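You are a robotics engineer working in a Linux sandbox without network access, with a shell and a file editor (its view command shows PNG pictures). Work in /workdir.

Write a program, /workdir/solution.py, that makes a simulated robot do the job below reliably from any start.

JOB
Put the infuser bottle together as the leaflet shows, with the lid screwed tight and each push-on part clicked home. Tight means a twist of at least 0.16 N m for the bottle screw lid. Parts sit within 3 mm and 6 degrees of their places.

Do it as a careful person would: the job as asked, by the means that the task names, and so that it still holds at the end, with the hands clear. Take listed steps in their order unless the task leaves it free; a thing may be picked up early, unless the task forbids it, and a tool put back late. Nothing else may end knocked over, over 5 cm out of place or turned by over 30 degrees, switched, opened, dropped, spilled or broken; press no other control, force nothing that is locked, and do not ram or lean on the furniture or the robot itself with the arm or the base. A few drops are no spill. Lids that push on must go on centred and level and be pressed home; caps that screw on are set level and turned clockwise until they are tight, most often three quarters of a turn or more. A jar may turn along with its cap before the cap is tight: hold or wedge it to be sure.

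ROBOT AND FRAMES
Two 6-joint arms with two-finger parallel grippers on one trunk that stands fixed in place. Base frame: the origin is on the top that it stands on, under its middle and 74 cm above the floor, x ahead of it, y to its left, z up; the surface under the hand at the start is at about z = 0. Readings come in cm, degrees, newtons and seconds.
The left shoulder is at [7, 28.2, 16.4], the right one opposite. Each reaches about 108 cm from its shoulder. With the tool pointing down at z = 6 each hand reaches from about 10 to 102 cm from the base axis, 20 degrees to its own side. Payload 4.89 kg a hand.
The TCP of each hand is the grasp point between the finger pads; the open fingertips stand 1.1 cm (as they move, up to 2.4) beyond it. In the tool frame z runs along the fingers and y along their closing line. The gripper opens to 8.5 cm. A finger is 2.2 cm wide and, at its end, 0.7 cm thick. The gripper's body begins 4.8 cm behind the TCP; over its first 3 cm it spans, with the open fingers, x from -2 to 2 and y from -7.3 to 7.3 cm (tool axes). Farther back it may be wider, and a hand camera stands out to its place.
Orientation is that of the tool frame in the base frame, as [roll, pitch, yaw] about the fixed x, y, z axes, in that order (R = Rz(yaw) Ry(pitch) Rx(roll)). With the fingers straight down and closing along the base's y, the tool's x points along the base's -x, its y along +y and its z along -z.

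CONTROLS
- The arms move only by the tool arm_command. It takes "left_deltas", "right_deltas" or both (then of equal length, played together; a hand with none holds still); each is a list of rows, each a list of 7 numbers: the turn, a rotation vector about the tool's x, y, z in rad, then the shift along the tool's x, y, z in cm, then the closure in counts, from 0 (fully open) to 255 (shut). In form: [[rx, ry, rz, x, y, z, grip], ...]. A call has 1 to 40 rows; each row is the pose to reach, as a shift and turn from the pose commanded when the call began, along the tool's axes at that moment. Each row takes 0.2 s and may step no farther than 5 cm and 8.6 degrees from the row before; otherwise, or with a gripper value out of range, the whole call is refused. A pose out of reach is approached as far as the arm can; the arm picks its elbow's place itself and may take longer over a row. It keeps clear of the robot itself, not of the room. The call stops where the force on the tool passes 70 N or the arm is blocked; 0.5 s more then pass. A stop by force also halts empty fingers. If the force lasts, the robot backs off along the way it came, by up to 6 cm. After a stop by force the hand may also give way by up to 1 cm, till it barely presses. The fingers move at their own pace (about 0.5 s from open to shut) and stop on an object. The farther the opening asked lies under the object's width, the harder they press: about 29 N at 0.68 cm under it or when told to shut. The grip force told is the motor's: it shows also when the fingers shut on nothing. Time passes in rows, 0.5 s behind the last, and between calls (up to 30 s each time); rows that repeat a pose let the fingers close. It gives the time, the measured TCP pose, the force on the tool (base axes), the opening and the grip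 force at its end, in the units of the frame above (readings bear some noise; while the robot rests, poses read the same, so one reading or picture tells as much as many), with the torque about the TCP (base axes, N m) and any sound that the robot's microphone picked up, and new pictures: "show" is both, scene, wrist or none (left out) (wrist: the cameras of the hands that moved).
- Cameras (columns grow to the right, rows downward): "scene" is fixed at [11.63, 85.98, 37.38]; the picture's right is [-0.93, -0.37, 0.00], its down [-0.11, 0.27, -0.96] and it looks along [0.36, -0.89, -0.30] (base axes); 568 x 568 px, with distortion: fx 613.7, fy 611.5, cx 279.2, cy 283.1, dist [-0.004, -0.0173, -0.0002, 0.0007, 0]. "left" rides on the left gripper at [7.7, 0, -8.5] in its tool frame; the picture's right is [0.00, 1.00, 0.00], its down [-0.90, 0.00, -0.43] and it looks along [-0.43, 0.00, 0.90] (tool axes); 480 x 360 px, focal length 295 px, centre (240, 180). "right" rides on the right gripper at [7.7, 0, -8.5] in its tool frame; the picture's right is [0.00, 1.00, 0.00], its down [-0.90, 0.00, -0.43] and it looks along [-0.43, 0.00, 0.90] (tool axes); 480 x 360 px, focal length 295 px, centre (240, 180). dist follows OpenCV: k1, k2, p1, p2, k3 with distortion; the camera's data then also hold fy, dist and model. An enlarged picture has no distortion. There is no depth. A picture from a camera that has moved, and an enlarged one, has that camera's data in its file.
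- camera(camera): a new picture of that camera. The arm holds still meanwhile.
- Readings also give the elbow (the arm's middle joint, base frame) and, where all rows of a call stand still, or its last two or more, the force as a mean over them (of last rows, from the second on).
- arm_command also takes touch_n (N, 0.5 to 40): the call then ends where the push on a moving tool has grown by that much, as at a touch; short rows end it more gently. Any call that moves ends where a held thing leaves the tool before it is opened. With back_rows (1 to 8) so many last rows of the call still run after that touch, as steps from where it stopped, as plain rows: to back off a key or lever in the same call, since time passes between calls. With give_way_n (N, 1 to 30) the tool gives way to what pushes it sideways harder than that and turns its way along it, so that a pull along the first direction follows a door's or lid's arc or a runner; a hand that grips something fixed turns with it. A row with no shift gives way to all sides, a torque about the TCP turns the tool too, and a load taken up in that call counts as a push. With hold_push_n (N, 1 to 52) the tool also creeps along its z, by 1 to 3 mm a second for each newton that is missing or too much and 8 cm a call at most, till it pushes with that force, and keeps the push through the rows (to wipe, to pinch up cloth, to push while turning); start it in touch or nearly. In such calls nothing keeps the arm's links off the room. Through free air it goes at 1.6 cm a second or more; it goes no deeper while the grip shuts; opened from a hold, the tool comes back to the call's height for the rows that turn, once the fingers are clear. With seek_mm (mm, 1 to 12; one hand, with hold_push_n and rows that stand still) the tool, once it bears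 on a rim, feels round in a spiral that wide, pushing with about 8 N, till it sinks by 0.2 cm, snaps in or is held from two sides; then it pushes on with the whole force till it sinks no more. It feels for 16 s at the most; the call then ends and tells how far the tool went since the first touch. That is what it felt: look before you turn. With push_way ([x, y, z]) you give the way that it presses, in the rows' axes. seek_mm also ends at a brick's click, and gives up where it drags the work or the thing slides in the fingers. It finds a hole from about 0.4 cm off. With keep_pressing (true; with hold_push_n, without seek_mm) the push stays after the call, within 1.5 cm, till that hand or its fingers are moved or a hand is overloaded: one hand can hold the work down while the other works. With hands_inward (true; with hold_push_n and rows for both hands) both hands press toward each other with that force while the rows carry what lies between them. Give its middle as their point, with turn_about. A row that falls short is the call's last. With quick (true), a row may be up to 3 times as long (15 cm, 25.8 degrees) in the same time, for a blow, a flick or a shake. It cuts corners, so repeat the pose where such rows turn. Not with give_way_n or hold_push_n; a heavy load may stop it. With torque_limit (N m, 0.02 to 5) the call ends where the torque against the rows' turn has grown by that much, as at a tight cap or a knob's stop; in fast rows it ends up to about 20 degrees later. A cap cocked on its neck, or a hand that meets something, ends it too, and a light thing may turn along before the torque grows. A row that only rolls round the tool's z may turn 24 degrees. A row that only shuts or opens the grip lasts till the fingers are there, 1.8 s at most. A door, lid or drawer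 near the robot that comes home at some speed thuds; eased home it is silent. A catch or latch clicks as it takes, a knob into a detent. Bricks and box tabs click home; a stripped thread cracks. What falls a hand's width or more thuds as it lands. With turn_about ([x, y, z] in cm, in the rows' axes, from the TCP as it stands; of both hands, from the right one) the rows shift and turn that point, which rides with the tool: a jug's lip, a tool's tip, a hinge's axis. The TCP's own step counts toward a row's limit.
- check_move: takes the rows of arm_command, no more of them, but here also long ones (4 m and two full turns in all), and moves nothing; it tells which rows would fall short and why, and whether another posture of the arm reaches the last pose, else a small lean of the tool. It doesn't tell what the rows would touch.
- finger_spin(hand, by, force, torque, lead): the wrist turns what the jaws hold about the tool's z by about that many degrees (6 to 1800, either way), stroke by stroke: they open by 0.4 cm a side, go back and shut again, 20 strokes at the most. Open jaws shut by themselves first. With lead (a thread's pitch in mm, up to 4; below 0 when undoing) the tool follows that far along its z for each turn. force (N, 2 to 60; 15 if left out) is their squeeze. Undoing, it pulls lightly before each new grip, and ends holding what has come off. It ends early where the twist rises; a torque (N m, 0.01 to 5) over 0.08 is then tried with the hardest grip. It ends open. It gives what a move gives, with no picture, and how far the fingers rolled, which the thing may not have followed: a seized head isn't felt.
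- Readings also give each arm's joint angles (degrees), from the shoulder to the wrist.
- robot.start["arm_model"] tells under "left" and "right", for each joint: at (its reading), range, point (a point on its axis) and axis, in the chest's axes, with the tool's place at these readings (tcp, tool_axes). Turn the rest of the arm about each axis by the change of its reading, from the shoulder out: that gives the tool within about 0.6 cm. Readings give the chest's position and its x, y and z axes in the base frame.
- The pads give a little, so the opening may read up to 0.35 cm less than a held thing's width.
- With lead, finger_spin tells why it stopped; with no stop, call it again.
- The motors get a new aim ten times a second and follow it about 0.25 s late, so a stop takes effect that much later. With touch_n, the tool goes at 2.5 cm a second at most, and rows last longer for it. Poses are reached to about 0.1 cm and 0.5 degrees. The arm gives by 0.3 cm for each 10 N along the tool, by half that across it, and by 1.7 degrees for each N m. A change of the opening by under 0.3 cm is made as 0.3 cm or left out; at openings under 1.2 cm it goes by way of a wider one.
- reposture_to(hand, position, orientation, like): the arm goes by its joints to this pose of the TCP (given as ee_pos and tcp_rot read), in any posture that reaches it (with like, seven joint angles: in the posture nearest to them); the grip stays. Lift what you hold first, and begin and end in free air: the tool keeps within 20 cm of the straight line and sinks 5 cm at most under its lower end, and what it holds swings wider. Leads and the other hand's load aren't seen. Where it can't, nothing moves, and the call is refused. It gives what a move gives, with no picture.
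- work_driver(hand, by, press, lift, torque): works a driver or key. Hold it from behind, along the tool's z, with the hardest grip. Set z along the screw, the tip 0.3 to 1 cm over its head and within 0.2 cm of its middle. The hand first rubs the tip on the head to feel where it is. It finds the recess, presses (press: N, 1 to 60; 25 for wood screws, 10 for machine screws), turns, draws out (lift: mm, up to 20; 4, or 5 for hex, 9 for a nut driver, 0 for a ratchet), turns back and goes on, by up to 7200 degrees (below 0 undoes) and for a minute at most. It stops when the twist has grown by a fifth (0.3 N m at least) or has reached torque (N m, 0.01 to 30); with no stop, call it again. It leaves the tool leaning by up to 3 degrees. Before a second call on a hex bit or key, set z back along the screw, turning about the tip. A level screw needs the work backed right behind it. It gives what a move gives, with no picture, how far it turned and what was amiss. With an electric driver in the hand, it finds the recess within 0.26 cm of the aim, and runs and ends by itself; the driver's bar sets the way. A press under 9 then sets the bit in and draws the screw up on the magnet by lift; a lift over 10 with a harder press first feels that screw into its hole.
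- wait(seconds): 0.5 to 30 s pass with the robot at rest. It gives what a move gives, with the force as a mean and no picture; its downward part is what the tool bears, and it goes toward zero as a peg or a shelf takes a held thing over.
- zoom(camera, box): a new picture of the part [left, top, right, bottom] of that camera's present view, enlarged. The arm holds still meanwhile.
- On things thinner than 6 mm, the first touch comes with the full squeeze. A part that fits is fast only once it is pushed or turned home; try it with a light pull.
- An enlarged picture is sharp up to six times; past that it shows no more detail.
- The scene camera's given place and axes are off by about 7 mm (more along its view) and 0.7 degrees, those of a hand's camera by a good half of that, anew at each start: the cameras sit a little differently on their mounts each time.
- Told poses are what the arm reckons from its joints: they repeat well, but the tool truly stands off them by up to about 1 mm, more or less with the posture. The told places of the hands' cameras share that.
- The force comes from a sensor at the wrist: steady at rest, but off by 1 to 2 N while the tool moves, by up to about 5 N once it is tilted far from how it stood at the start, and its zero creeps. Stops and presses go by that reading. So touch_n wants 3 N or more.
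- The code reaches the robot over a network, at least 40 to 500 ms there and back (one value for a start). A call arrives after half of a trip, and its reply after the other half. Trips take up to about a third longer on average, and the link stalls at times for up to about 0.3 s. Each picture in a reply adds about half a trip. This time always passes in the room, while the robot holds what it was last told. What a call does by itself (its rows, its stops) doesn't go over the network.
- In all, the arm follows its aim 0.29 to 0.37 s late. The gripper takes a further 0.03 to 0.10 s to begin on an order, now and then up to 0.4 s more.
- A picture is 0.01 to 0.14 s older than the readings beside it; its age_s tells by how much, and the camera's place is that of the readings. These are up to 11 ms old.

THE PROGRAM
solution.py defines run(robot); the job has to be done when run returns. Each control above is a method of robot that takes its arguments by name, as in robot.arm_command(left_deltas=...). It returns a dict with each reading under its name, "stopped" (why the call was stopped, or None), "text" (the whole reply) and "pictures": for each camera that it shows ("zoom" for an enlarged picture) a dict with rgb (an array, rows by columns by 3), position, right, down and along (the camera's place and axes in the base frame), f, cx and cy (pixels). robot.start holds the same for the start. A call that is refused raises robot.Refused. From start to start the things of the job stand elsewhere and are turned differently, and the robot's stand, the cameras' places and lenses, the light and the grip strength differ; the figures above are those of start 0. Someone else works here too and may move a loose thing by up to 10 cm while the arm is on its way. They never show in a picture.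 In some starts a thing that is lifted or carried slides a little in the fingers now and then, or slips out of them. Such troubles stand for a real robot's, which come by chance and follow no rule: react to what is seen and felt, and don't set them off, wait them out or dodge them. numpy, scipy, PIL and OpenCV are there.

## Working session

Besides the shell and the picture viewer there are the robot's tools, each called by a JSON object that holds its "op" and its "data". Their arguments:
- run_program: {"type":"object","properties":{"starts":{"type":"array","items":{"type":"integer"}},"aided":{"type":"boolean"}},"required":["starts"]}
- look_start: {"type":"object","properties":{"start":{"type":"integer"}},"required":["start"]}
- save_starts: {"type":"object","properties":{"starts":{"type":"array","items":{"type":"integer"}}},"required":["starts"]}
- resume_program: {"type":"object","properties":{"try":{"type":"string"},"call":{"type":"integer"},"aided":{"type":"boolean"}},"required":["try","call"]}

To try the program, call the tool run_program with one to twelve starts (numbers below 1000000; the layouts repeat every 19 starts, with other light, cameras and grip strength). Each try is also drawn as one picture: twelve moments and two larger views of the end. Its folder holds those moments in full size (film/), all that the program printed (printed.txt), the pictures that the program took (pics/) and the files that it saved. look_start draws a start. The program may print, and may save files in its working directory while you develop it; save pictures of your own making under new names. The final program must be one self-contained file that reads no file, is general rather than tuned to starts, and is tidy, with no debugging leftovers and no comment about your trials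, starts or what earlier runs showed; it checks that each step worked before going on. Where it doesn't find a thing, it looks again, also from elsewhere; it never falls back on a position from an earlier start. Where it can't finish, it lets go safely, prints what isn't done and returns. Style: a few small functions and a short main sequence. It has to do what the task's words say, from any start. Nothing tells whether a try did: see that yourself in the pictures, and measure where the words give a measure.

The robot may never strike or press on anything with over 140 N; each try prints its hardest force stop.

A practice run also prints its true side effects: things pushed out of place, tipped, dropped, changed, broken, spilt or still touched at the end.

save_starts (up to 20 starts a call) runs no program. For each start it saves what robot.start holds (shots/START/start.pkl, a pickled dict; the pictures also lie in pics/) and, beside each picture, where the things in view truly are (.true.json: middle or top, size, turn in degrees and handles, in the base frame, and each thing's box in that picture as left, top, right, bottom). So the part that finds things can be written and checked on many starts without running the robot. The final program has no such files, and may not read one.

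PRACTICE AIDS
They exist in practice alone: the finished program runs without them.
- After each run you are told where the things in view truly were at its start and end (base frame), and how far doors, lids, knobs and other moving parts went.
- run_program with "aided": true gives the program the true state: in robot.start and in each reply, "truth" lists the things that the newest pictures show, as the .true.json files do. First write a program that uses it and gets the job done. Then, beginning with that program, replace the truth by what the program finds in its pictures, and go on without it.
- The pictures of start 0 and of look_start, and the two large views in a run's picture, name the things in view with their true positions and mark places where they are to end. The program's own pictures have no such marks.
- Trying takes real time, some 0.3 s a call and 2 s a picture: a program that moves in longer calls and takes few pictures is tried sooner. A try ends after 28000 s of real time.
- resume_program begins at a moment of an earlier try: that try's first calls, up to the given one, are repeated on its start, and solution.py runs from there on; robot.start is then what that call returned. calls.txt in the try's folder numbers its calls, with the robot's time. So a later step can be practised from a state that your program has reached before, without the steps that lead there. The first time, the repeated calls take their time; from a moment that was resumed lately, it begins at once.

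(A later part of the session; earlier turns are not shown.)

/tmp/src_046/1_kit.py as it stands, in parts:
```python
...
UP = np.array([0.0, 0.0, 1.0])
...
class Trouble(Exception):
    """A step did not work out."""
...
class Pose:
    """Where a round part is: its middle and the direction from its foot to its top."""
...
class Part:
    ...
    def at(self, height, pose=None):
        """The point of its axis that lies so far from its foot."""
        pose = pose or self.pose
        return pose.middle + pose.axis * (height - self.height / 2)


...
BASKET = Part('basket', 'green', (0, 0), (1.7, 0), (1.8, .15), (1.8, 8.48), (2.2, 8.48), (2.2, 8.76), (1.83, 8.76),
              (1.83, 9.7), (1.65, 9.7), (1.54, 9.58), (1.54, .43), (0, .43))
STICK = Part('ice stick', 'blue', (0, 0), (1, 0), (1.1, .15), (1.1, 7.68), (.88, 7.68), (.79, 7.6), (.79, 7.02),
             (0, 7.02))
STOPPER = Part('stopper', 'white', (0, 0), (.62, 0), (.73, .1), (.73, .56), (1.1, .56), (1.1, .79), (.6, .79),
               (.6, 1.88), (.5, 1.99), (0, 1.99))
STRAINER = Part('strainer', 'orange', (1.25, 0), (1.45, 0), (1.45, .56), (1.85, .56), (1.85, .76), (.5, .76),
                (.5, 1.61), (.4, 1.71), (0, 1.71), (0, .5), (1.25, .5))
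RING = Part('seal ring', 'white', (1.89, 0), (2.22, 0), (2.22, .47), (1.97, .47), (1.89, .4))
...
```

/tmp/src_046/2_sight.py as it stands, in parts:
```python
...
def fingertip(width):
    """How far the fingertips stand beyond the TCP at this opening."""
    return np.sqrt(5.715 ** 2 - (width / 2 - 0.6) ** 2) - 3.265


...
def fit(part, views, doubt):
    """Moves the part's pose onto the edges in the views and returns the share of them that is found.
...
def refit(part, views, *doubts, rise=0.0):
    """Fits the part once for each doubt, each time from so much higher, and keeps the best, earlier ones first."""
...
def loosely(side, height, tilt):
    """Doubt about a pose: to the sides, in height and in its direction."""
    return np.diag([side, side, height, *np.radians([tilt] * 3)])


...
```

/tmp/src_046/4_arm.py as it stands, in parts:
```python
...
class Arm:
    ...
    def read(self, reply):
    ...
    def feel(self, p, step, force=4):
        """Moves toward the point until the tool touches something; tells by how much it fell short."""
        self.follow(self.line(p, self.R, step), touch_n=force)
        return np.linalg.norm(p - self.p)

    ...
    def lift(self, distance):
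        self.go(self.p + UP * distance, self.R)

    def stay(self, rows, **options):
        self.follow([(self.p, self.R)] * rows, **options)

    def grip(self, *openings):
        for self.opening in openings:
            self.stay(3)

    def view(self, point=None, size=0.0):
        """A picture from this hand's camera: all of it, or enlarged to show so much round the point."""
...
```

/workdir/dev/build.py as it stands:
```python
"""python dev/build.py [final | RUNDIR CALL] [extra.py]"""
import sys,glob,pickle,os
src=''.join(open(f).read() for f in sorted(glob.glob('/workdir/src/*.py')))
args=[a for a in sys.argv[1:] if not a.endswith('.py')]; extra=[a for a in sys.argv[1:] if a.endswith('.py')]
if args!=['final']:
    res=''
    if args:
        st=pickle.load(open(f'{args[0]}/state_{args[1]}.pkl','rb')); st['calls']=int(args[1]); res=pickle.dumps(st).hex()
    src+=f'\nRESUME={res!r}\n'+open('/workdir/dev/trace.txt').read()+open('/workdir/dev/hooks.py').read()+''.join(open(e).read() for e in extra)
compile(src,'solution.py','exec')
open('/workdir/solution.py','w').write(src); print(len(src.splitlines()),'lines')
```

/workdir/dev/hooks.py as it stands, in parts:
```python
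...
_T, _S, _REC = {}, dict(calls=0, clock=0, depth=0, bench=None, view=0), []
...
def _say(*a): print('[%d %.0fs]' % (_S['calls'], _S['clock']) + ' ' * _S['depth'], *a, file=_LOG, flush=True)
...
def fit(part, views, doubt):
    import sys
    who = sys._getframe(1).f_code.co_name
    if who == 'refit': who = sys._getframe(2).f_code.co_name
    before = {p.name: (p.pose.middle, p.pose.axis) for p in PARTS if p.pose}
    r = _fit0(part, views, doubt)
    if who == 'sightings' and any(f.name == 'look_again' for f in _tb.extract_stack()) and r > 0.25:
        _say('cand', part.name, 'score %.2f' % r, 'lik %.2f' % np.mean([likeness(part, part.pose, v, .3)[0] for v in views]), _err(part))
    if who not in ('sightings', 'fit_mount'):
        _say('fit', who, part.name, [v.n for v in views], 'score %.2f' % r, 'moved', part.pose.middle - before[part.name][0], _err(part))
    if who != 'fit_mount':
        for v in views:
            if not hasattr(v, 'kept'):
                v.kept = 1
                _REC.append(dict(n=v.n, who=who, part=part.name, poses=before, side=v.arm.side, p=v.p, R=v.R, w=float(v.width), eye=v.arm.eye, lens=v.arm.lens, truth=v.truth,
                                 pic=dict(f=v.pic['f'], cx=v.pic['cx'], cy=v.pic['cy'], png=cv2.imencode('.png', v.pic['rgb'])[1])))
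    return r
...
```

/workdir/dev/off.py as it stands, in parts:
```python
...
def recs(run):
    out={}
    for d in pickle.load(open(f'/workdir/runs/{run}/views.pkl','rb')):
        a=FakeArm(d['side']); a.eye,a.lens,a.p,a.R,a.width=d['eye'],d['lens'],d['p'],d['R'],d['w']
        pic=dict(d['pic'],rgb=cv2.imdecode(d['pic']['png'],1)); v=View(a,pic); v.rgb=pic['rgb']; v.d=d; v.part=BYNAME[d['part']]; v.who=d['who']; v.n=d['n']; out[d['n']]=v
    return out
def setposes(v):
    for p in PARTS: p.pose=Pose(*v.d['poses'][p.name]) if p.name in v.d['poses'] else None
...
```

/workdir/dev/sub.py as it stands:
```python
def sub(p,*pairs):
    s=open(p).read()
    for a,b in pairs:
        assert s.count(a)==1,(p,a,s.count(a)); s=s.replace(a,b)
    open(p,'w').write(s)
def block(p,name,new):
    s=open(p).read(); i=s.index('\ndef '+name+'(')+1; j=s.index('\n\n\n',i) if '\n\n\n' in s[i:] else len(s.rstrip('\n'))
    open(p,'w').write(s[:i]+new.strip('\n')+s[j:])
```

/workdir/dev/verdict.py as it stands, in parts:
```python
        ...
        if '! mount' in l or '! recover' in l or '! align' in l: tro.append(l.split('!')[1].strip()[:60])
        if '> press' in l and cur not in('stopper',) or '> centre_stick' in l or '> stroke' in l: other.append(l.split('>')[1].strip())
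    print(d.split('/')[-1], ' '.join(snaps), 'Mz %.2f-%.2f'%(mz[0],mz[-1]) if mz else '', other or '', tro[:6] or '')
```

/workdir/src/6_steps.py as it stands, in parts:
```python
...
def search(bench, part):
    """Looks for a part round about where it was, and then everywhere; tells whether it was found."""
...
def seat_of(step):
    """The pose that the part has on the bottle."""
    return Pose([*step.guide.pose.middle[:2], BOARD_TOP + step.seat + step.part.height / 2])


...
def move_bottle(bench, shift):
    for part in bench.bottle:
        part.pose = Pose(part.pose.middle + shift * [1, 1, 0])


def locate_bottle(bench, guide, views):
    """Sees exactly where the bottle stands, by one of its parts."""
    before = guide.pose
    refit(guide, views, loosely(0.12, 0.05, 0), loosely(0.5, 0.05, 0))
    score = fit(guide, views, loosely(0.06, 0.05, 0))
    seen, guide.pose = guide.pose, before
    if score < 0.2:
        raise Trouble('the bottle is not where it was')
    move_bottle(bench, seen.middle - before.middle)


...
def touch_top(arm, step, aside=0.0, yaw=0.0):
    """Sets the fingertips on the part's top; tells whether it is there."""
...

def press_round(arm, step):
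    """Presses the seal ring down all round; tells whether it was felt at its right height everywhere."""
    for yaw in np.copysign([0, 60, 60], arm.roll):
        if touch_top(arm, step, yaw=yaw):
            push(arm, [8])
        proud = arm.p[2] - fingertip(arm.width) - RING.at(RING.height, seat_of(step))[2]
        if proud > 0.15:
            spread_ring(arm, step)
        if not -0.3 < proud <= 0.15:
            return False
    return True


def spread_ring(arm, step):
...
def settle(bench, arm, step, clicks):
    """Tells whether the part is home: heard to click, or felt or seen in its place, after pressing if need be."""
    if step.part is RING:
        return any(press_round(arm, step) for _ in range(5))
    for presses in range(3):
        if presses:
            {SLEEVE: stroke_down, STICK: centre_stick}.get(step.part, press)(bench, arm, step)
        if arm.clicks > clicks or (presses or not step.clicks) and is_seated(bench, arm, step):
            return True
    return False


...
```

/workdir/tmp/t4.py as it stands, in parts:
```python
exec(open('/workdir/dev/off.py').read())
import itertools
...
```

{"op": "resume_program", "data": {"try": "045_start92", "call": 385, "aided": true}}

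```text
start 92: the program ran to its end; ended at 684 s after 79 calls; force stops 0; side effects: none; picture: runs/049_start92/film.png
truly, at the start (base frame, cm): grip sleeve middle [32.0, 6.5, 3.4], turned -166.0 degrees; carry loop middle [29.0, 17.2, 2.0], turned -90.0 degrees; infuser basket middle [32.5, 25.6, 5.8], turned 162.0 degrees; ice stick middle [47.0, -21.8, 4.8], turned 49.0 degrees; seal ring middle [29.0, -23.0, 2.0], turned -90.0 degrees; bottle body middle [46.0, 10.0, 8.4], turned -90.0 degrees; ice stick stopper middle [40.6, -48.5, 1.9], turned -151.0 degrees; strainer middle [37.5, -23.0, 2.6], turned -90.0 degrees; bottle screw lid middle [44.4, -32.8, 3.3], turned -72.0 degrees; drinking spout middle [19.6, -22.5, 1.4], turned 73.0 degrees; spout cap middle [47.5, -4.9, 2.1], turned -50.0 degrees; bottle leaflet middle [64.8, -12.6, 13.3], turned -90.0 degrees; purple stock tumbler middle [68.0, -57.5, 4.5], turned 90.0 degrees; red stock tumbler middle [67.5, -66.0, 4.5], turned 90.0 degrees; bottle work board middle [37.5, -11.0, 1.1], turned -90.0 degrees; bottle boot middle [33.5, -11.0, 2.1], turned -90.0 degrees
truly, at the end (base frame, cm): grip sleeve middle [33.6, -11.0, 5.8], turned -176.0 degrees; carry loop middle [33.7, -12.5, 14.4], turned -90.0 degrees; infuser basket middle [33.7, -11.0, 12.7], turned 108.0 degrees; ice stick middle [33.8, -10.9, 12.1], turned 67.0 degrees; seal ring middle [33.7, -10.9, 16.9], turned -71.0 degrees; bottle body middle [33.7, -11.0, 8.8], turned -120.0 degrees; ice stick stopper middle [33.8, -10.9, 16.4], turned -94.0 degrees; strainer middle [33.7, -11.0, 17.9], turned -74.0 degrees; bottle screw lid middle [44.4, -32.8, 3.3], turned -72.0 degrees; drinking spout middle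 [19.6, -22.5, 1.4], turned 73.0 degrees; spout cap middle [47.5, -4.9, 2.1], turned -50.0 degrees; bottle boot middle [33.7, -11.0, 2.1], turned -89.0 degrees; bottle work board middle [37.5, -11.0, 1.1], turned -90.0 degrees; blue stock tumbler middle [58.5, 42.5, 4.5], turned 90.0 degrees; bottle leaflet middle [64.8, -12.6, 13.3], turned -90.0 degrees; green stock tumbler middle [67.0, 44.0, 4.5], turned 90.0 degrees
done; not fitted: lid, spout, cap
```

{"op": "resume_program", "data": {"try": "045_start92", "call": 385, "aided": true}}

```text
start 92: the program ran to its end; ended at 753 s after 118 calls; force stops 0; side effects: none; picture: runs/050_start92/film.png
truly, at the start (base frame, cm): grip sleeve middle [32.0, 6.5, 3.4], turned -166.0 degrees; carry loop middle [29.0, 17.2, 2.0], turned -90.0 degrees; infuser basket middle [32.5, 25.6, 5.8], turned 162.0 degrees; ice stick middle [47.0, -21.8, 4.8], turned 49.0 degrees; seal ring middle [29.0, -23.0, 2.0], turned -90.0 degrees; bottle body middle [46.0, 10.0, 8.4], turned -90.0 degrees; ice stick stopper middle [40.6, -48.5, 1.9], turned -151.0 degrees; strainer middle [37.5, -23.0, 2.6], turned -90.0 degrees; bottle screw lid middle [44.4, -32.8, 3.3], turned -72.0 degrees; drinking spout middle [19.6, -22.5, 1.4], turned 73.0 degrees; spout cap middle [47.5, -4.9, 2.1], turned -50.0 degrees; bottle leaflet middle [64.8, -12.6, 13.3], turned -90.0 degrees; purple stock tumbler middle [68.0, -57.5, 4.5], turned 90.0 degrees; red stock tumbler middle [67.5, -66.0, 4.5], turned 90.0 degrees; bottle work board middle [37.5, -11.0, 1.1], turned -90.0 degrees; bottle boot middle [33.5, -11.0, 2.1], turned -90.0 degrees
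truly, at the end (base frame, cm): grip sleeve middle [33.6, -11.0, 5.8], turned -178.0 degrees; carry loop middle [33.7, -12.4, 14.4], turned -89.0 degrees; infuser basket middle [33.6, -11.0, 12.7], turned 102.0 degrees; ice stick middle [33.9, -10.9, 12.1], turned 62.0 degrees; seal ring middle [33.5, -11.0, 17.4], turned -78.0 degrees; bottle body middle [33.7, -11.0, 8.8], turned -122.0 degrees; ice stick stopper middle [33.9, -10.9, 16.4], turned -100.0 degrees; strainer middle [33.6, -11.0, 17.9], turned -80.0 degrees; bottle screw lid middle [44.4, -32.8, 3.3], turned -72.0 degrees; drinking spout middle [19.6, -22.5, 1.4], turned 73.0 degrees; spout cap middle [47.5, -4.9, 2.1], turned -50.0 degrees; bottle boot middle [33.7, -11.0, 2.1], turned -91.0 degrees; bottle work board middle [37.5, -11.0, 1.1], turned -90.0 degrees; blue stock tumbler middle [58.5, 42.5, 4.5], turned 90.0 degrees; bottle leaflet middle [64.8, -12.6, 13.3], turned -90.0 degrees; green stock tumbler middle [67.0, 44.0, 4.5], turned 90.0 degrees
done; not fitted: lid, spout, cap
```

{"op": "resume_program", "data": {"try": "045_start92", "call": 385, "aided": true}}

```text
start 92: the program ran to its end; ended at 678 s after 74 calls; force stops 0; side effects: none; picture: runs/051_start92/film.png
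truly, at the start (base frame, cm): grip sleeve middle [32.0, 6.5, 3.4], turned -166.0 degrees; carry loop middle [29.0, 17.2, 2.0], turned -90.0 degrees; infuser basket middle [32.5, 25.6, 5.8], turned 162.0 degrees; ice stick middle [47.0, -21.8, 4.8], turned 49.0 degrees; seal ring middle [29.0, -23.0, 2.0], turned -90.0 degrees; bottle body middle [46.0, 10.0, 8.4], turned -90.0 degrees; ice stick stopper middle [40.6, -48.5, 1.9], turned -151.0 degrees; strainer middle [37.5, -23.0, 2.6], turned -90.0 degrees; bottle screw lid middle [44.4, -32.8, 3.3], turned -72.0 degrees; drinking spout middle [19.6, -22.5, 1.4], turned 73.0 degrees; spout cap middle [47.5, -4.9, 2.1], turned -50.0 degrees; bottle leaflet middle [64.8, -12.6, 13.3], turned -90.0 degrees; purple stock tumbler middle [68.0, -57.5, 4.5], turned 90.0 degrees; red stock tumbler middle [67.5, -66.0, 4.5], turned 90.0 degrees; bottle work board middle [37.5, -11.0, 1.1], turned -90.0 degrees; bottle boot middle [33.5, -11.0, 2.1], turned -90.0 degrees
truly, at the end (base frame, cm): grip sleeve middle [33.7, -11.0, 5.8], turned -176.0 degrees; carry loop middle [33.7, -12.4, 14.4], turned -89.0 degrees; infuser basket middle [33.7, -10.9, 12.7], turned 107.0 degrees; ice stick middle [33.8, -10.7, 12.1], turned 67.0 degrees; seal ring middle [33.6, -10.9, 16.9], turned -75.0 degrees; bottle body middle [33.7, -11.0, 8.8], turned -120.0 degrees; ice stick stopper middle [33.8, -10.7, 16.4], turned -95.0 degrees; strainer middle [33.7, -10.9, 17.9], turned -75.0 degrees; bottle screw lid middle [44.4, -32.8, 3.3], turned -72.0 degrees; drinking spout middle [19.6, -22.5, 1.4], turned 73.0 degrees; spout cap middle [47.5, -4.9, 2.1], turned -50.0 degrees; bottle boot middle [33.7, -11.0, 2.1], turned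 -90.0 degrees; bottle work board middle [37.5, -11.0, 1.1], turned -90.0 degrees; blue stock tumbler middle [58.5, 42.5, 4.5], turned 90.0 degrees; bottle leaflet middle [64.8, -12.6, 13.3], turned -90.0 degrees; green stock tumbler middle [67.0, 44.0, 4.5], turned 90.0 degrees
done; not fitted: lid, spout, cap
```

```bash
cd /workdir; for r in 049 050 051; do awk '/> lower seal/{f=1} f' runs/${r}_start92/log.txt | grep -v "'grip': 4.0" | grep "OFFSET\|RING\|spread\|hold_push\|grip\|stopped" | cut -c1-130; done
```

```text
[417 600s]   OFFSET [-0.26  0.07  0.  ]
[423 611s]    r {'grip': 1.3, 'gf': 0.0} p [ 33.4  -11.03  20.23] tip 17.78 w 1.25 F [0.6, 0.6, 2.6] Mz 0.01 j6 -0.6  
[424 611s]  RING before ([33.5, -11.0, 17.6], 20)
[424 611s]  > spread_ring seal ring right
[428 617s]     r {'grip': 1.23, 'gf': 0.2} p [ 33.38 -11.06  22.71] tip 20.26 w 1.27 F [0.1, 0.6, 0.1] Mz 0.01 j6 -0.6  
[433 626s]     r {'grip': 2.2, 'gf': 0.1} p [ 33.69 -11.06  20.22] tip 17.79 w 2.12 F [0.1, 0.3, 1.0] Mz 0.02 j6 -0.8  
[434 627s]     r {'grip': 1.3, 'gf': 0.1} p [ 33.69 -11.06  20.22] tip 17.77 w 1.32 F [0.6, 0.4, 1.2] Mz 0.01 j6 -0.8  
[435 627s]  RING after spread ([33.7, -10.9, 16.9], 0)
[442 641s]     r {'touch_n': 4} p [ 33.69 -11.02  19.3 ] tip 17.03 w 4.05 F [0.1, 0.7, 1.8] Mz 0.02 j6 -0.7 stopped in row 24 (rig
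[443 644s]     r {'hold_push_n': 8} p [ 33.74 -10.95  19.22] tip 16.95 w 4.05 F [-1.2, 0.7, 7.9] Mz 0.03 j6 -0.8  
[451 660s]     r {'touch_n': 4} p [ 33.8  -10.92  19.31] tip 17.04 w 4.05 F [0.1, 1.0, 1.3] Mz 0.02 j6 59.6 stopped in row 24 (rig
[452 662s]     r {'hold_push_n': 8} p [ 33.82 -10.95  19.27] tip 17.00 w 4.05 F [0.3, 1.1, 7.5] Mz 0.02 j6 59.5  
[460 678s]     r {'touch_n': 4} p [ 33.72 -11.02  19.3 ] tip 17.03 w 4.05 F [0.4, 0.1, 1.3] Mz 0.01 j6 119.7 stopped in row 24 (ri
[461 681s]     r {'hold_push_n': 8} p [ 33.76 -11.01  19.27] tip 17.00 w 4.05 F [0.4, -0.3, 8.1] Mz 0.02 j6 119.7  
[464 684s] RING end ([33.7, -10.9, 16.9], 0)
[415 598s]   OFFSET [-0.25 -0.09  0.  ]
[423 611s]    r {'grip': 1.3, 'gf': 0.1} p [ 33.43 -11.13  20.23] tip 17.78 w 1.27 F [0.7, -0.3, 2.1] Mz 0.01 j6 -0.8  
[424 611s]  RING before ([33.4, -11.1, 17.7], 23)
[424 611s]  > spread_ring seal ring right
[428 617s]     r {'grip': 1.23, 'gf': 0.1} p [ 33.43 -11.12  22.79] tip 20.34 w 1.27 F [0.7, 0.4, -0.3] Mz 0.0 j6 -0.8  
[431 623s]     r {'touch_n': 4} p [ 33.75 -10.99  20.9 ] tip 18.45 w 1.27 F [1.0, 0.4, -0.2] Mz 0.0 j6 -0.8 stopped in row 13 (rig
[432 624s]     r {'grip': 2.2, 'gf': 0.0} p [ 33.75 -10.99  20.89] tip 18.46 w 2.15 F [1.1, 0.5, -0.2] Mz 0.0 j6 -0.8  
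[433 626s]     r {'grip': 1.3, 'gf': 0.1} p [ 33.75 -10.99  20.89] tip 18.44 w 1.27 F [1.0, 0.4, -0.2] Mz 0.0 j6 -0.8  
[434 626s]  RING after spread ([33.6, -11.0, 17.6], 19)
[438 635s]     r {'touch_n': 4} p [ 33.7  -11.02  20.17] tip 17.91 w 4.12 F [0.5, 0.0, 0.6] Mz 0.02 j6 -0.6 stopped in row 18 (rig
[439 637s]     r {'hold_push_n': 8} p [ 33.7  -10.98  19.15] tip 16.90 w 4.2 F [0.2, 2.3, 7.8] Mz 0.0 j6 -0.8  
[447 653s]     r {'touch_n': 4} p [ 33.76 -11.06  19.82] tip 17.55 w 4.08 F [0.6, 0.0, 0.3] Mz 0.02 j6 59.5 stopped in row 20 (rig
[448 655s]     r {'hold_push_n': 8} p [ 33.81 -11.    19.55] tip 17.29 w 4.12 F [0.6, 0.3, 6.9] Mz 0.02 j6 59.5  
[448 655s]   > spread_ring seal ring right
[452 661s]      r {'grip': 1.23, 'gf': 0.0} p [ 33.86 -10.97  22.04] tip 19.59 w 1.27 F [0.2, 0.7, -0.1] Mz 0.0 j6 59.4  
[456 668s]      r {'touch_n': 4} p [ 33.7  -11.04  20.65] tip 18.20 w 1.27 F [0.7, 0.8, -0.2] Mz -0.01 j6 59.4 stopped in row 14 (
[457 670s]      r {'grip': 2.2, 'gf': 0.1} p [ 33.71 -11.03  20.66] tip 18.23 w 2.15 F [1.0, 1.0, 0.1] Mz -0.01 j6 59.4  
[458 672s]      r {'grip': 1.3, 'gf': 0.0} p [ 33.71 -11.03  20.66] tip 18.21 w 1.27 F [0.7, 0.9, -0.2] Mz -0.01 j6 59.4  
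[459 672s]  RING before ([33.7, -11.0, 17.5], 17)
[465 682s]     r {'touch_n': 4} p [ 33.77 -11.07  20.42] tip 18.15 w 4.08 F [-0.9, 0.3, 0.8] Mz 0.01 j6 59.4 stopped in row 16 (ri
[466 685s]     r {'hold_push_n': 8} p [ 33.81 -11.05  19.5 ] tip 17.23 w 4.08 F [1.2, 0.3, 5.0] Mz 0.01 j6 59.3  
[466 685s]   > spread_ring seal ring right
[470 690s]      r {'grip': 1.23, 'gf': 0.0} p [ 33.8  -10.98  22.02] tip 19.57 w 1.27 F [0.8, 0.8, 0.3] Mz 0.01 j6 59.2  
[475 700s]      r {'grip': 2.2, 'gf': 0.0} p [ 33.71 -11.01  20.3 ] tip 17.87 w 2.15 F [1.0, 1.2, 0.9] Mz 0.02 j6 59.2  
[476 701s]      r {'grip': 1.3, 'gf': 0.0} p [ 33.71 -11.01  20.3 ] tip 17.85 w 1.25 F [0.9, 1.0, 0.8] Mz 0.02 j6 59.2  
[477 701s]  RING before ([33.7, -10.9, 17.5], 17)
[483 714s]     r {'touch_n': 4} p [ 33.71 -11.02  19.48] tip 17.21 w 4.08 F [0.8, 0.1, 0.9] Mz 0.03 j6 59.6 stopped in row 23 (rig
[484 716s]     r {'hold_push_n': 8} p [ 33.69 -11.    19.32] tip 17.06 w 4.12 F [0.7, 0.3, 7.3] Mz 0.02 j6 59.6  
[490 729s]     r {'touch_n': 4} p [ 33.71 -11.03  19.79] tip 17.52 w 4.08 F [0.6, 0.7, 0.6] Mz 0.01 j6 -0.5 stopped in row 20 (rig
[491 731s]     r {'hold_push_n': 8} p [ 33.73 -10.97  19.28] tip 17.01 w 4.08 F [1.0, 1.1, 5.6] Mz 0.01 j6 -0.6  
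[498 746s]     r {'touch_n': 4} p [ 33.76 -11.01  19.35] tip 17.08 w 4.08 F [1.0, 0.3, 1.3] Mz 0.01 j6 -60.4 stopped in row 23 (ri
[499 749s]     r {'hold_push_n': 8} p [ 33.8  -10.97  19.28] tip 17.02 w 4.12 F [-0.1, -0.4, 8.1] Mz 0.0 j6 -60.5  
[503 753s] RING end ([33.5, -11.0, 17.4], 15)
[413 596s]   OFFSET [-0.02  0.27  0.  ]
[416 602s]     r {'touch_n': 4} p [ 33.66 -10.77  20.2 ] tip 17.76 w 1.95 F [0.7, 1.2, 1.8] Mz 0.0 j6 0.0 stopped in row 14 (right
[420 608s]    r {'grip': 1.3, 'gf': 0.0} p [ 33.67 -10.81  20.25] tip 17.80 w 1.25 F [0.9, 0.2, -0.4] Mz 0.02 j6 -0.2  
[421 608s]  RING before ([33.6, -10.8, 17.6], 19)
[421 608s]  > spread_ring seal ring right
[424 612s]     r {'grip': 1.23, 'gf': 0.0} p [ 33.66 -10.82  22.76] tip 20.31 w 1.25 F [0.5, 0.2, -0.3] Mz -0.01 j6 -0.2  
[429 621s]     r {'grip': 2.2, 'gf': 0.2} p [ 33.65 -11.02  20.22] tip 17.79 w 2.15 F [0.8, 0.5, 0.6] Mz 0.02 j6 -0.5  
[430 622s]     r {'grip': 1.3, 'gf': 0.0} p [ 33.65 -11.02  20.24] tip 17.79 w 1.25 F [1.4, 1.1, 0.7] Mz 0.03 j6 -0.5  
[431 622s]  RING after spread ([33.6, -10.9, 16.9], 0)
[437 635s]     r {'touch_n': 4} p [ 33.74 -10.93  19.3 ] tip 17.03 w 4.08 F [0.6, 0.3, 1.3] Mz 0.02 j6 -0.1 stopped in row 23 (rig
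[438 637s]     r {'hold_push_n': 8} p [ 33.73 -10.92  19.25] tip 16.98 w 4.08 F [0.1, 0.6, 7.7] Mz 0.0 j6 -0.4  
[446 654s]     r {'touch_n': 4} p [ 33.79 -11.02  19.29] tip 17.02 w 4.08 F [0.7, 0.4, 1.2] Mz 0.02 j6 59.6 stopped in row 23 (rig
[447 656s]     r {'hold_push_n': 8} p [ 33.83 -11.01  19.26] tip 16.99 w 4.08 F [0.1, -0.1, 7.8] Mz 0.02 j6 59.6  
[454 671s]     r {'touch_n': 4} p [ 33.7  -11.02  19.28] tip 17.01 w 4.08 F [0.4, 0.3, 1.4] Mz 0.01 j6 119.5 stopped in row 24 (ri
[455 674s]     r {'hold_push_n': 8} p [ 33.71 -10.98  19.23] tip 16.97 w 4.12 F [-0.2, 0.1, 8.0] Mz 0.02 j6 119.5  
[459 678s] RING end ([33.6, -10.9, 16.9], 0)
```

```bash
cd /workdir; ls runs/050_start92/pics | grep png | tail -8; python - <<'E'
import cv2,glob,numpy as np
fs=sorted(glob.glob('runs/050_start92/pics/*.png'))[-5:]
ims=[]
for f in fs:
    im=cv2.imread(f); H,W=im.shape[:2]; print(f,im.shape)
    c=im[int(H*.45):int(H*1.0),int(W*.3):int(W*.7)]
    ims.append(cv2.resize(c,(384,396),interpolation=cv2.INTER_CUBIC)[::-1,::-1])
cv2.imwrite('tmp/ring.png',np.hstack(ims))
E
```

```text
449_zoom.png
452_zoom.png
453_zoom.png
466_zoom.png
477_zoom.png
503_zoom.png
522_zoom.png
549_zoom.png
runs/050_start92/pics/466_zoom.png (360, 480, 3)
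runs/050_start92/pics/477_zoom.png (360, 480, 3)
runs/050_start92/pics/503_zoom.png (360, 480, 3)
runs/050_start92/pics/522_zoom.png (360, 480, 3)
runs/050_start92/pics/549_zoom.png (360, 480, 3)
```

View /workdir/tmp/ring.png

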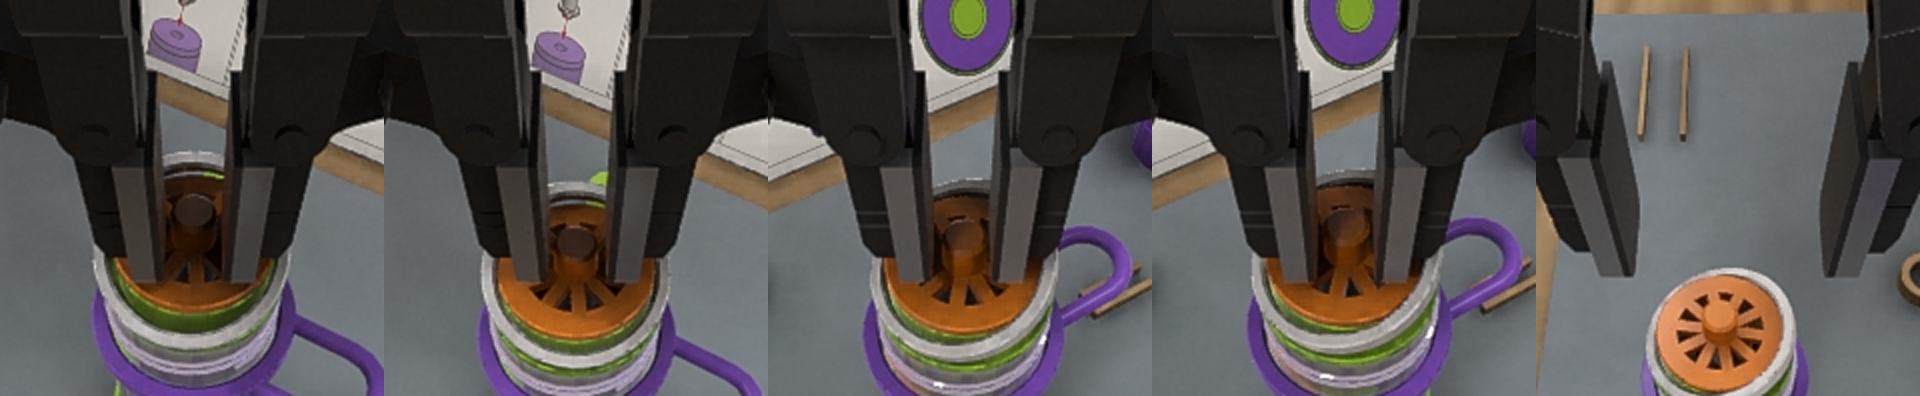

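```bash
cd /workdir; cat > tmp/t3.py <<'E'
import glob,re
for f in sorted(glob.glob('runs/04[4-9]_start*/log.txt')):
    L=open(f).read().split('\n'); on=False; out=[]
    for l,prev in zip(L[1:],L):
        if '> press_round' in l: on=True; out.append('|')
        if ('= is_seated' in l or '= mount' in l) and on: on=False; out.append(l.split()[-1][0])
        if on and "'hold_push_n': 8" in l: out.append(re.search(r'tip ([\d.]+)',prev)[1])
    print(f[5:-8],' '.join(out))
E
python tmp/t3.py; cat > tmp/e1.py <<'E'
exec(open('/workdir/dev/sub.py').read())
block('src/6_steps.py','press_round','''
def press_round(arm, step):
    """Presses the seal ring down all round; tells whether it was met at its right height everywhere."""
    misses = []
    for yaw in np.copysign([0, 60, 60], arm.roll):
        touch_top(arm, step, yaw=yaw)
        misses.append(arm.p[2] - fingertip(arm.width) - RING.at(RING.height, seat_of(step))[2])
        if misses[-1] > 0.15:
            stroke_outward(arm, step)
        if misses[-1] > -0.3:
            arm.stay(8, hold_push_n=8)
    return -0.3 < min(misses) and max(misses) <= 0.15
''')
block('src/6_steps.py','spread_ring','''
def stroke_outward(arm, step):
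    """Sets the fingertips on the strainer and spreads them over its edge, where the seal ring hangs."""
    arm.lift(2)
    arm.grip(2.8)
    arm.feel(arm.p - UP * 3, 0.15)
    for arm.opening in (2.8, 3.4, step.press - 0.15):
        arm.stay(5, hold_push_n=8)
''')
sub('src/6_steps.py',("any(press_round(arm, step) for _ in range(5))","any(press_round(arm, step) for _ in range(4))"))
E
python tmp/e1.py; sed -i 's/spread_ring/stroke_outward/' dev/trace.txt; cat > tmp/x_ring.py <<'E'


_complete1, _press0, _stroke0 = complete, press_round, stroke_outward
def _ring(arm, tag):
    arm.view(); t = _T.get('seal ring'); _say('RING', tag, t and (t['centre'], t['tilt']))
def stroke_outward(arm, step):
    _stroke0(arm, step); _ring(arm, 'after stroke')
def complete(bench, step):
    arm = bench.arms[1]; move_bottle(bench, np.array([33.72, -11.0, 0]) - STRAINER.pose.middle); arm.opening = float(arm.width)
    _ring(arm, 'before'); _say('SETTLED', settle(bench, arm, step, 0)); arm.lift(5); _ring(arm, 'end')
    raise Trouble('done')
def withdraw(bench): pass
E
python dev/build.py runs/045_start92 385 tmp/x_ring.py; tail -22 runs/050_start92/calls.txt | cut -c1-100 | head -5; grep -n "zoom" runs/050_start92/calls.txt | tail -7 | cut -c1-100
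```

```text
044_start70 | 17.02 17.05 17.04 T
045_start84 | 17.03 17.04 17.05 T
045_start85 | 17.09 17.09 17.07 T
045_start86 | 16.99 16.98 16.98 T
045_start87 | 17.05 17.06 17.07 T
045_start88 | 17.04 17.04 17.03 T
045_start89 | 17.06 17.06 17.07 T
045_start90 | 17.06 17.07 17.07 T
045_start91 | 17.11 17.08 17.10 T
045_start92 | 17.79 17.03 17.01 T
045_start93 | 17.03 17.02 17.02 T
045_start94 | 17.07 17.09 17.09 T
045_start95 | 17.07 17.06 17.08 T
046_start100 | 17.05 17.04 17.05 T
046_start101 | 17.00 17.00 17.01 T
046_start102 | 17.05 17.05 17.04 T
046_start103 | 17.07 17.08 17.08 T
046_start104 | 17.08 17.07 17.05 T
046_start105 | 17.02 17.03 17.03 T
046_start106 | 17.35 17.58 17.97 F | 17.82 17.72 17.14 T
046_start107 
046_start96 
046_start97 | 17.07 17.08 17.05 T
046_start98 | F | T
046_start99 | 17.04 17.02 17.02 T
047_start92 | 17.01 17.02 17.02 T
048_start92 | 17.02 17.03 17.00 T
049_start92 | 17.03 17.04 17.03 T
1729 lines
482 708.4 s arm_command
483 713.6 s arm_command
484 716.1 s arm_command
485 717.5 s arm_command
486 718.8 s arm_command
411:411 593.0 s zoom
412:412 594.0 s zoom
424:424 611.4 s zoom
434:434 626.2 s zoom
459:459 671.8 s zoom
477:477 701.5 s zoom
503:503 752.9 s zoom
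```

{"op": "resume_program", "data": {"try": "050_start92", "call": 424, "aided": true}}

```text
start 92: the program ran to its end; ended at 739 s after 67 calls; force stops 0; side effects: none; picture: runs/052_start92/film.png
truly, at the start (base frame, cm): grip sleeve middle [32.0, 6.5, 3.4], turned -166.0 degrees; carry loop middle [29.0, 17.2, 2.0], turned -90.0 degrees; infuser basket middle [32.5, 25.6, 5.8], turned 162.0 degrees; ice stick middle [47.0, -21.8, 4.8], turned 49.0 degrees; seal ring middle [29.0, -23.0, 2.0], turned -90.0 degrees; bottle body middle [46.0, 10.0, 8.4], turned -90.0 degrees; ice stick stopper middle [40.6, -48.5, 1.9], turned -151.0 degrees; strainer middle [37.5, -23.0, 2.6], turned -90.0 degrees; bottle screw lid middle [44.4, -32.8, 3.3], turned -72.0 degrees; drinking spout middle [19.6, -22.5, 1.4], turned 73.0 degrees; spout cap middle [47.5, -4.9, 2.1], turned -50.0 degrees; bottle leaflet middle [64.8, -12.6, 13.3], turned -90.0 degrees; purple stock tumbler middle [68.0, -57.5, 4.5], turned 90.0 degrees; red stock tumbler middle [67.5, -66.0, 4.5], turned 90.0 degrees; bottle work board middle [37.5, -11.0, 1.1], turned -90.0 degrees; bottle boot middle [33.5, -11.0, 2.1], turned -90.0 degrees
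truly, at the end (base frame, cm): grip sleeve middle [33.7, -10.9, 5.8], turned -176.0 degrees; carry loop middle [33.7, -12.4, 14.4], turned -90.0 degrees; infuser basket middle [33.8, -10.9, 12.7], turned 108.0 degrees; ice stick middle [33.9, -10.8, 12.1], turned 66.0 degrees; seal ring middle [33.9, -10.9, 16.9], turned -72.0 degrees; bottle body middle [33.7, -10.9, 8.8], turned -120.0 degrees; ice stick stopper middle [33.9, -10.8, 16.4], turned -95.0 degrees; strainer middle [33.8, -10.9, 17.9], turned -75.0 degrees; bottle screw lid middle [44.4, -32.8, 3.3], turned -72.0 degrees; drinking spout middle [19.6, -22.5, 1.4], turned 73.0 degrees; spout cap middle [47.5, -4.9, 2.1], turned -50.0 degrees; bottle boot middle [33.7, -10.9, 2.1], turned -90.0 degrees; bottle work board middle [37.5, -11.0, 1.1], turned -90.0 degrees; blue stock tumbler middle [58.5, 42.5, 4.5], turned 90.0 degrees; bottle leaflet middle [64.8, -12.6, 13.3], turned -90.0 degrees; green stock tumbler middle [67.0, 44.0, 4.5], turned 90.0 degrees
done; not fitted: seal ring, lid, spout, cap
```

```bash
cd /workdir; cat runs/052_start92/log.txt | grep -v "'grip': 4.0" | grep "OFFSET\|RING\|stroke\|hold_push\|grip\|stopped\|SETT" | cut -c1-130
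```

```text
[386 0s] RING before ([33.4, -11.1, 17.7], 23)
[394 626s]    r {'touch_n': 4} p [ 33.76 -10.99  20.11] tip 17.84 w 4.08 F [0.8, 0.7, 0.1] Mz 0.02 j6 -0.6 stopped in row 19 (righ
[394 626s]  > stroke_outward seal ring right
[398 631s]     r {'grip': 2.8, 'gf': 0.0} p [ 33.73 -10.93  22.09] tip 19.69 w 2.75 F [0.5, 0.8, 0.0] Mz 0.0 j6 -0.2  
[399 635s]     r {'touch_n': 4} p [ 33.76 -10.92  20.15] tip 17.75 w 2.75 F [0.4, 0.4, 1.2] Mz 0.01 j6 -0.3 stopped in row 17 (rig
[400 637s]     r {'hold_push_n': 8} p [ 33.78 -10.96  20.12] tip 17.72 w 2.75 F [0.0, 0.6, 7.6] Mz 0.0 j6 -0.4  
[401 639s]     r {'hold_push_n': 8} p [ 33.79 -10.92  20.04] tip 17.70 w 3.45 F [0.2, 0.0, 8.0] Mz 0.02 j6 0.0  
[402 641s]     r {'hold_push_n': 8} p [ 33.8  -10.87  19.83] tip 17.56 w 4.05 F [0.0, 0.9, 6.6] Mz 0.0 j6 0.1  
[403 641s]  RING after stroke ([33.8, -11.0, 16.9], 0)
[404 644s]    r {'hold_push_n': 8} p [ 33.78 -10.9   19.81] tip 17.54 w 4.05 F [0.3, 1.0, 7.7] Mz -0.01 j6 0.1  
[412 660s]    r {'touch_n': 4} p [ 33.74 -11.04  19.33] tip 17.04 w 3.92 F [0.3, 0.2, 1.3] Mz 0.02 j6 59.5 stopped in row 24 (righ
[413 662s]    r {'hold_push_n': 8} p [ 33.79 -11.02  19.3 ] tip 17.02 w 3.95 F [-0.3, 0.0, 8.2] Mz 0.04 j6 59.5  
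[420 678s]    r {'touch_n': 4} p [ 33.68 -10.95  19.31] tip 17.02 w 3.92 F [0.7, 1.1, 1.6] Mz 0.03 j6 119.8 stopped in row 24 (rig
[421 680s]    r {'hold_push_n': 8} p [ 33.72 -10.92  19.28] tip 16.99 w 3.92 F [0.5, 0.6, 8.0] Mz 0.02 j6 119.7  
[429 695s]    r {'touch_n': 4} p [ 33.75 -10.99  19.31] tip 17.02 w 3.92 F [0.9, 0.8, 1.4] Mz 0.01 j6 119.9 stopped in row 24 (rig
[430 697s]    r {'hold_push_n': 8} p [ 33.75 -10.94  19.28] tip 17.00 w 3.95 F [0.5, 0.6, 7.7] Mz 0.01 j6 119.9  
[438 713s]    r {'touch_n': 4} p [ 33.77 -10.96  19.31] tip 17.02 w 3.92 F [0.8, 0.7, 1.6] Mz 0.01 j6 59.5 stopped in row 24 (righ
[439 716s]    r {'hold_push_n': 8} p [ 33.81 -10.95  19.29] tip 17.01 w 3.95 F [0.4, 0.4, 7.5] Mz 0.01 j6 59.5  
[447 732s]    r {'touch_n': 4} p [ 33.74 -10.99  19.29] tip 17.00 w 3.92 F [0.3, 0.5, 1.1] Mz 0.02 j6 -0.5 stopped in row 24 (righ
[448 734s]    r {'hold_push_n': 8} p [ 33.76 -10.98  19.24] tip 16.96 w 3.95 F [0.3, 0.2, 10.2] Mz 0.03 j6 -0.5  
[448 734s] SETTLED True
[452 738s] RING end ([33.9, -10.9, 16.9], 0)
```

```bash
cd /workdir; sed -i 's/for arm.opening in (2.8, 3.4, step.press - 0.15):/for arm.opening in (2.8, 3.4, step.press):/' src/6_steps.py; python dev/build.py runs/045_start92 385 tmp/x_ring.py; cat > tmp/t5.py <<'E'
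exec(open('/workdir/dev/off.py').read())
import re
for run in sorted(glob.glob('runs/039_start*')+glob.glob('runs/04[156]_start*')):
    run=run[5:]; R=recs(run); L=open(f'runs/{run}/log.txt').read()
    off=re.findall(r'STICK off ([\d.]+)',L)
    vs=[v for v in R.values() if v.who=='locate_bottle' and v.part is BASKET and 'stopper' in v.d['poses'] and v.d['poses']['stopper'][0][2]>15 and v.d['poses']['strainer'][0][2]>15][-3:]
    if not vs: print(run,'none'); continue
    setposes(vs[0]); STRAINER.pose=None
    refit(BASKET,vs,loosely(.12,.05,0)); fit(BASKET,vs,loosely(.06,.05,0))
    STICK.pose=Pose([*BASKET.pose.middle[:2],12.05]); STOPPER.pose=Pose([*BASKET.pose.middle[:2],16.36])
    s=fit(STOPPER,vs[:2],loosely(.2,.05,0)); s=fit(STOPPER,vs[:2],loosely(.06,.05,0))
    d=(STOPPER.pose.middle-BASKET.pose.middle)[:2]; t=vs[-1].d['truth']
    print(run,off,'after stopper %.2f'%np.hypot(*d),d,'score %.2f'%s, t and np.subtract(t['ice stick']['centre'],t['basket']['centre'])[:2], 'centred' if '> centre_stick' in L else '')
E
python tmp/t5.py
```

```text
1729 lines
039_start57 ['0.06'] after stopper 0.12 [0.08 0.09] score 0.62 {} 
039_start58 ['0.11'] after stopper 0.10 [-0.1  -0.03] score 0.59 {} 
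039_start59 ['0.12'] after stopper 0.07 [-0.05 -0.04] score 0.61 {} 
039_start60 ['0.14'] after stopper 0.13 [0.13 0.05] score 0.58 {} 
039_start61 none
039_start62 ['0.07'] after stopper 0.12 [0.1  0.06] score 0.59 {} 
039_start63 ['0.07'] after stopper 0.04 [-0.02  0.03] score 0.61 {} 
039_start64 ['0.01'] after stopper 0.06 [0.01 0.06] score 0.57 {} centred
039_start65 ['0.07'] after stopper 0.02 [-0.02  0.  ] score 0.60 {} 
039_start66 ['0.13'] after stopper 0.11 [0.09 0.06] score 0.51 {} 
039_start67 ['0.04'] after stopper 0.05 [ 0.05 -0.02] score 0.52 {} 
039_start68 ['0.11'] after stopper 0.14 [0.13 0.05] score 0.62 {} 
041_start69 ['0.05'] after stopper 0.09 [ 0.   -0.09] score 0.63 {} 
041_start70 ['0.04'] after stopper 0.07 [ 0.04 -0.06] score 0.60 {} 
041_start71 ['0.09'] after stopper 0.12 [0.02 0.12] score 0.52 {} 
041_start72 ['0.03'] after stopper 0.05 [0.04 0.03] score 0.57 {} 
041_start73 ['0.04'] after stopper 0.03 [ 0.03 -0.01] score 0.56 {} 
041_start74 ['0.01'] after stopper 0.02 [0.01 0.02] score 0.56 {} 
041_start75 ['0.09'] after stopper 0.11 [ 0.07 -0.08] score 0.60 {} 
041_start77 ['0.04'] after stopper 0.09 [0.05 0.08] score 0.64 {} 
041_start78 ['0.12'] after stopper 0.13 [ 0.13 -0.01] score 0.48 {} 
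041_start80 ['0.07'] after stopper 0.04 [ 0.04 -0.  ] score 0.59 {} 
041_start82 ['0.09'] after stopper 0.03 [-0.03 -0.  ] score 0.48 {} 
041_start83 ['0.03'] after stopper 0.06 [0.03 0.05] score 0.51 {} 
045_start84 ['0.07'] after stopper 0.08 [-0.04  0.07] score 0.57 {} 
045_start85 ['0.09'] after stopper 0.07 [ 0.07 -0.01] score 0.57 {} 
045_start86 ['0.04'] after stopper 0.03 [0.01 0.03] score 0.49 {} 
045_start87 ['0.02'] after stopper 0.03 [0.02 0.02] score 0.55 {} 
045_start88 ['0.04'] after stopper 0.02 [ 0.02 -0.02] score 0.53 {} 
045_start89 ['0.01'] after stopper 0.05 [ 0.04 -0.02] score 0.59 {} 
045_start90 ['0.09'] after stopper 0.07 [-0.07 -0.02] score 0.60 {} 
045_start91 ['0.13'] after stopper 0.12 [ 0.1  -0.06] score 0.54 {} 
045_start92 ['0.15'] after stopper 0.17 [0.16 0.05] score 0.58 {} 
045_start93 ['0.19'] after stopper 0.15 [0.06 0.14] score 0.58 {} 
045_start94 ['0.04'] after stopper 0.07 [-0.06  0.04] score 0.64 {} 
045_start95 ['0.05'] after stopper 0.07 [0.03 0.06] score 0.53 {} 
046_start100 ['0.09'] after stopper 0.09 [0.04 0.08] score 0.63 [0.1 0.1] 
046_start101 ['0.02'] after stopper 0.04 [0.   0.04] score 0.61 [0.  0.1] 
046_start102 ['0.08'] after stopper 0.08 [-0.03  0.08] score 0.57 [-0.1  0.1] 
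046_start103 ['0.01'] after stopper 0.05 [0.01 0.05] score 0.62 [0.  0.1] 
046_start104 ['0.01'] after stopper 0.02 [-0.01 -0.02] score 0.60 [ 0.  -0.1] 
046_start105 ['0.02'] after stopper 0.03 [0.   0.03] score 0.56 [0. 0.] 
046_start106 ['0.13'] after stopper 0.11 [0.03 0.11] score 0.65 [0.  0.1] 
046_start107 none
046_start96 none
046_start97 ['0.11'] after stopper 0.02 [-0.02 -0.01] score 0.56 [0. 0.] 
046_start98 ['0.04'] after stopper 0.04 [ 0.   -0.04] score 0.51 [0. 0.] centred
046_start99 ['0.06'] after stopper 0.07 [-0.05  0.05] score 0.65 [-0.1  0.1] 
```

{"op": "resume_program", "data": {"try": "050_start92", "call": 459, "aided": true}}

```text
start 92: the program ran to its end; ended at 792 s after 62 calls; force stops 0; side effects: none; picture: runs/053_start92/film.png
truly, at the start (base frame, cm): grip sleeve middle [32.0, 6.5, 3.4], turned -166.0 degrees; carry loop middle [29.0, 17.2, 2.0], turned -90.0 degrees; infuser basket middle [32.5, 25.6, 5.8], turned 162.0 degrees; ice stick middle [47.0, -21.8, 4.8], turned 49.0 degrees; seal ring middle [29.0, -23.0, 2.0], turned -90.0 degrees; bottle body middle [46.0, 10.0, 8.4], turned -90.0 degrees; ice stick stopper middle [40.6, -48.5, 1.9], turned -151.0 degrees; strainer middle [37.5, -23.0, 2.6], turned -90.0 degrees; bottle screw lid middle [44.4, -32.8, 3.3], turned -72.0 degrees; drinking spout middle [19.6, -22.5, 1.4], turned 73.0 degrees; spout cap middle [47.5, -4.9, 2.1], turned -50.0 degrees; bottle leaflet middle [64.8, -12.6, 13.3], turned -90.0 degrees; purple stock tumbler middle [68.0, -57.5, 4.5], turned 90.0 degrees; red stock tumbler middle [67.5, -66.0, 4.5], turned 90.0 degrees; bottle work board middle [37.5, -11.0, 1.1], turned -90.0 degrees; bottle boot middle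 [33.5, -11.0, 2.1], turned -90.0 degrees
truly, at the end (base frame, cm): grip sleeve middle [33.7, -11.0, 5.8], turned -176.0 degrees; carry loop middle [33.7, -12.4, 14.4], turned -88.0 degrees; infuser basket middle [33.8, -10.9, 12.7], turned 106.0 degrees; ice stick middle [33.9, -10.8, 12.1], turned 65.0 degrees; seal ring middle [33.8, -11.0, 16.9], turned -78.0 degrees; bottle body middle [33.7, -11.0, 8.8], turned -120.0 degrees; ice stick stopper middle [33.9, -10.8, 16.4], turned -97.0 degrees; strainer middle [33.8, -10.9, 17.9], turned -76.0 degrees; bottle screw lid middle [44.4, -32.8, 3.3], turned -72.0 degrees; drinking spout middle [19.6, -22.5, 1.4], turned 73.0 degrees; spout cap middle [47.5, -4.9, 2.1], turned -50.0 degrees; bottle boot middle [33.7, -11.0, 2.1], turned -90.0 degrees; bottle work board middle [37.5, -11.0, 1.1], turned -90.0 degrees; blue stock tumbler middle [58.5, 42.5, 4.5], turned 90.0 degrees; bottle leaflet middle [64.8, -12.6, 13.3], turned -90.0 degrees; green stock tumbler middle [67.0, 44.0, 4.5], turned 90.0 degrees
done; not fitted: seal ring, lid, spout, cap
```

```bash
cd /workdir; cat runs/053_start92/log.txt | grep -v "'grip': 4.0" | grep "OFFSET\|RING\|stroke\|stopped\|SETT" | cut -c1-130
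```

```text
[386 0s] RING before ([33.7, -11.0, 17.5], 17)
[392 684s]    r {'touch_n': 4} p [ 33.74 -10.96  19.63] tip 17.36 w 4.08 F [0.6, 0.3, 1.4] Mz 0.01 j6 59.7 stopped in row 21 (righ
[392 684s]  > stroke_outward seal ring right
[395 690s]     r {'touch_n': 4} p [ 33.74 -10.95  20.69] tip 18.29 w 2.75 F [0.8, 0.0, 1.4] Mz 0.01 j6 59.7 stopped in row 9 (righ
[399 696s]  RING after stroke ([33.7, -11.0, 16.9], 0)
[408 714s]    r {'touch_n': 4} p [ 33.73 -10.98  19.31] tip 17.02 w 3.92 F [0.4, 0.3, 1.3] Mz 0.01 j6 -0.5 stopped in row 24 (righ
[417 733s]    r {'touch_n': 4} p [ 33.76 -10.99  19.33] tip 17.04 w 3.92 F [0.4, -0.4, 1.1] Mz 0.0 j6 -60.6 stopped in row 24 (rig
[424 748s]    r {'touch_n': 4} p [ 33.69 -10.95  19.32] tip 17.03 w 3.92 F [0.4, 0.1, 0.9] Mz 0.01 j6 -60.7 stopped in row 24 (rig
[433 766s]    r {'touch_n': 4} p [ 33.71 -10.93  19.3 ] tip 17.01 w 3.92 F [0.8, 0.7, 1.7] Mz -0.01 j6 -0.6 stopped in row 23 (rig
[442 785s]    r {'touch_n': 4} p [ 33.71 -11.    19.31] tip 17.02 w 3.92 F [0.5, 0.9, 1.6] Mz 0.04 j6 59.3 stopped in row 24 (righ
[443 787s] SETTLED True
[447 791s] RING end ([33.8, -11.0, 16.9], 0)
```

```bash
cd /workdir
rm -rf /tmp/src_054; cp -r src /tmp/src_054; python dev/build.py final; python dev/lint.py; python dev/build.py
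```

```text
1588 lines
unused globals set()
unused attrs set()
1588 lines
1717 lines
```

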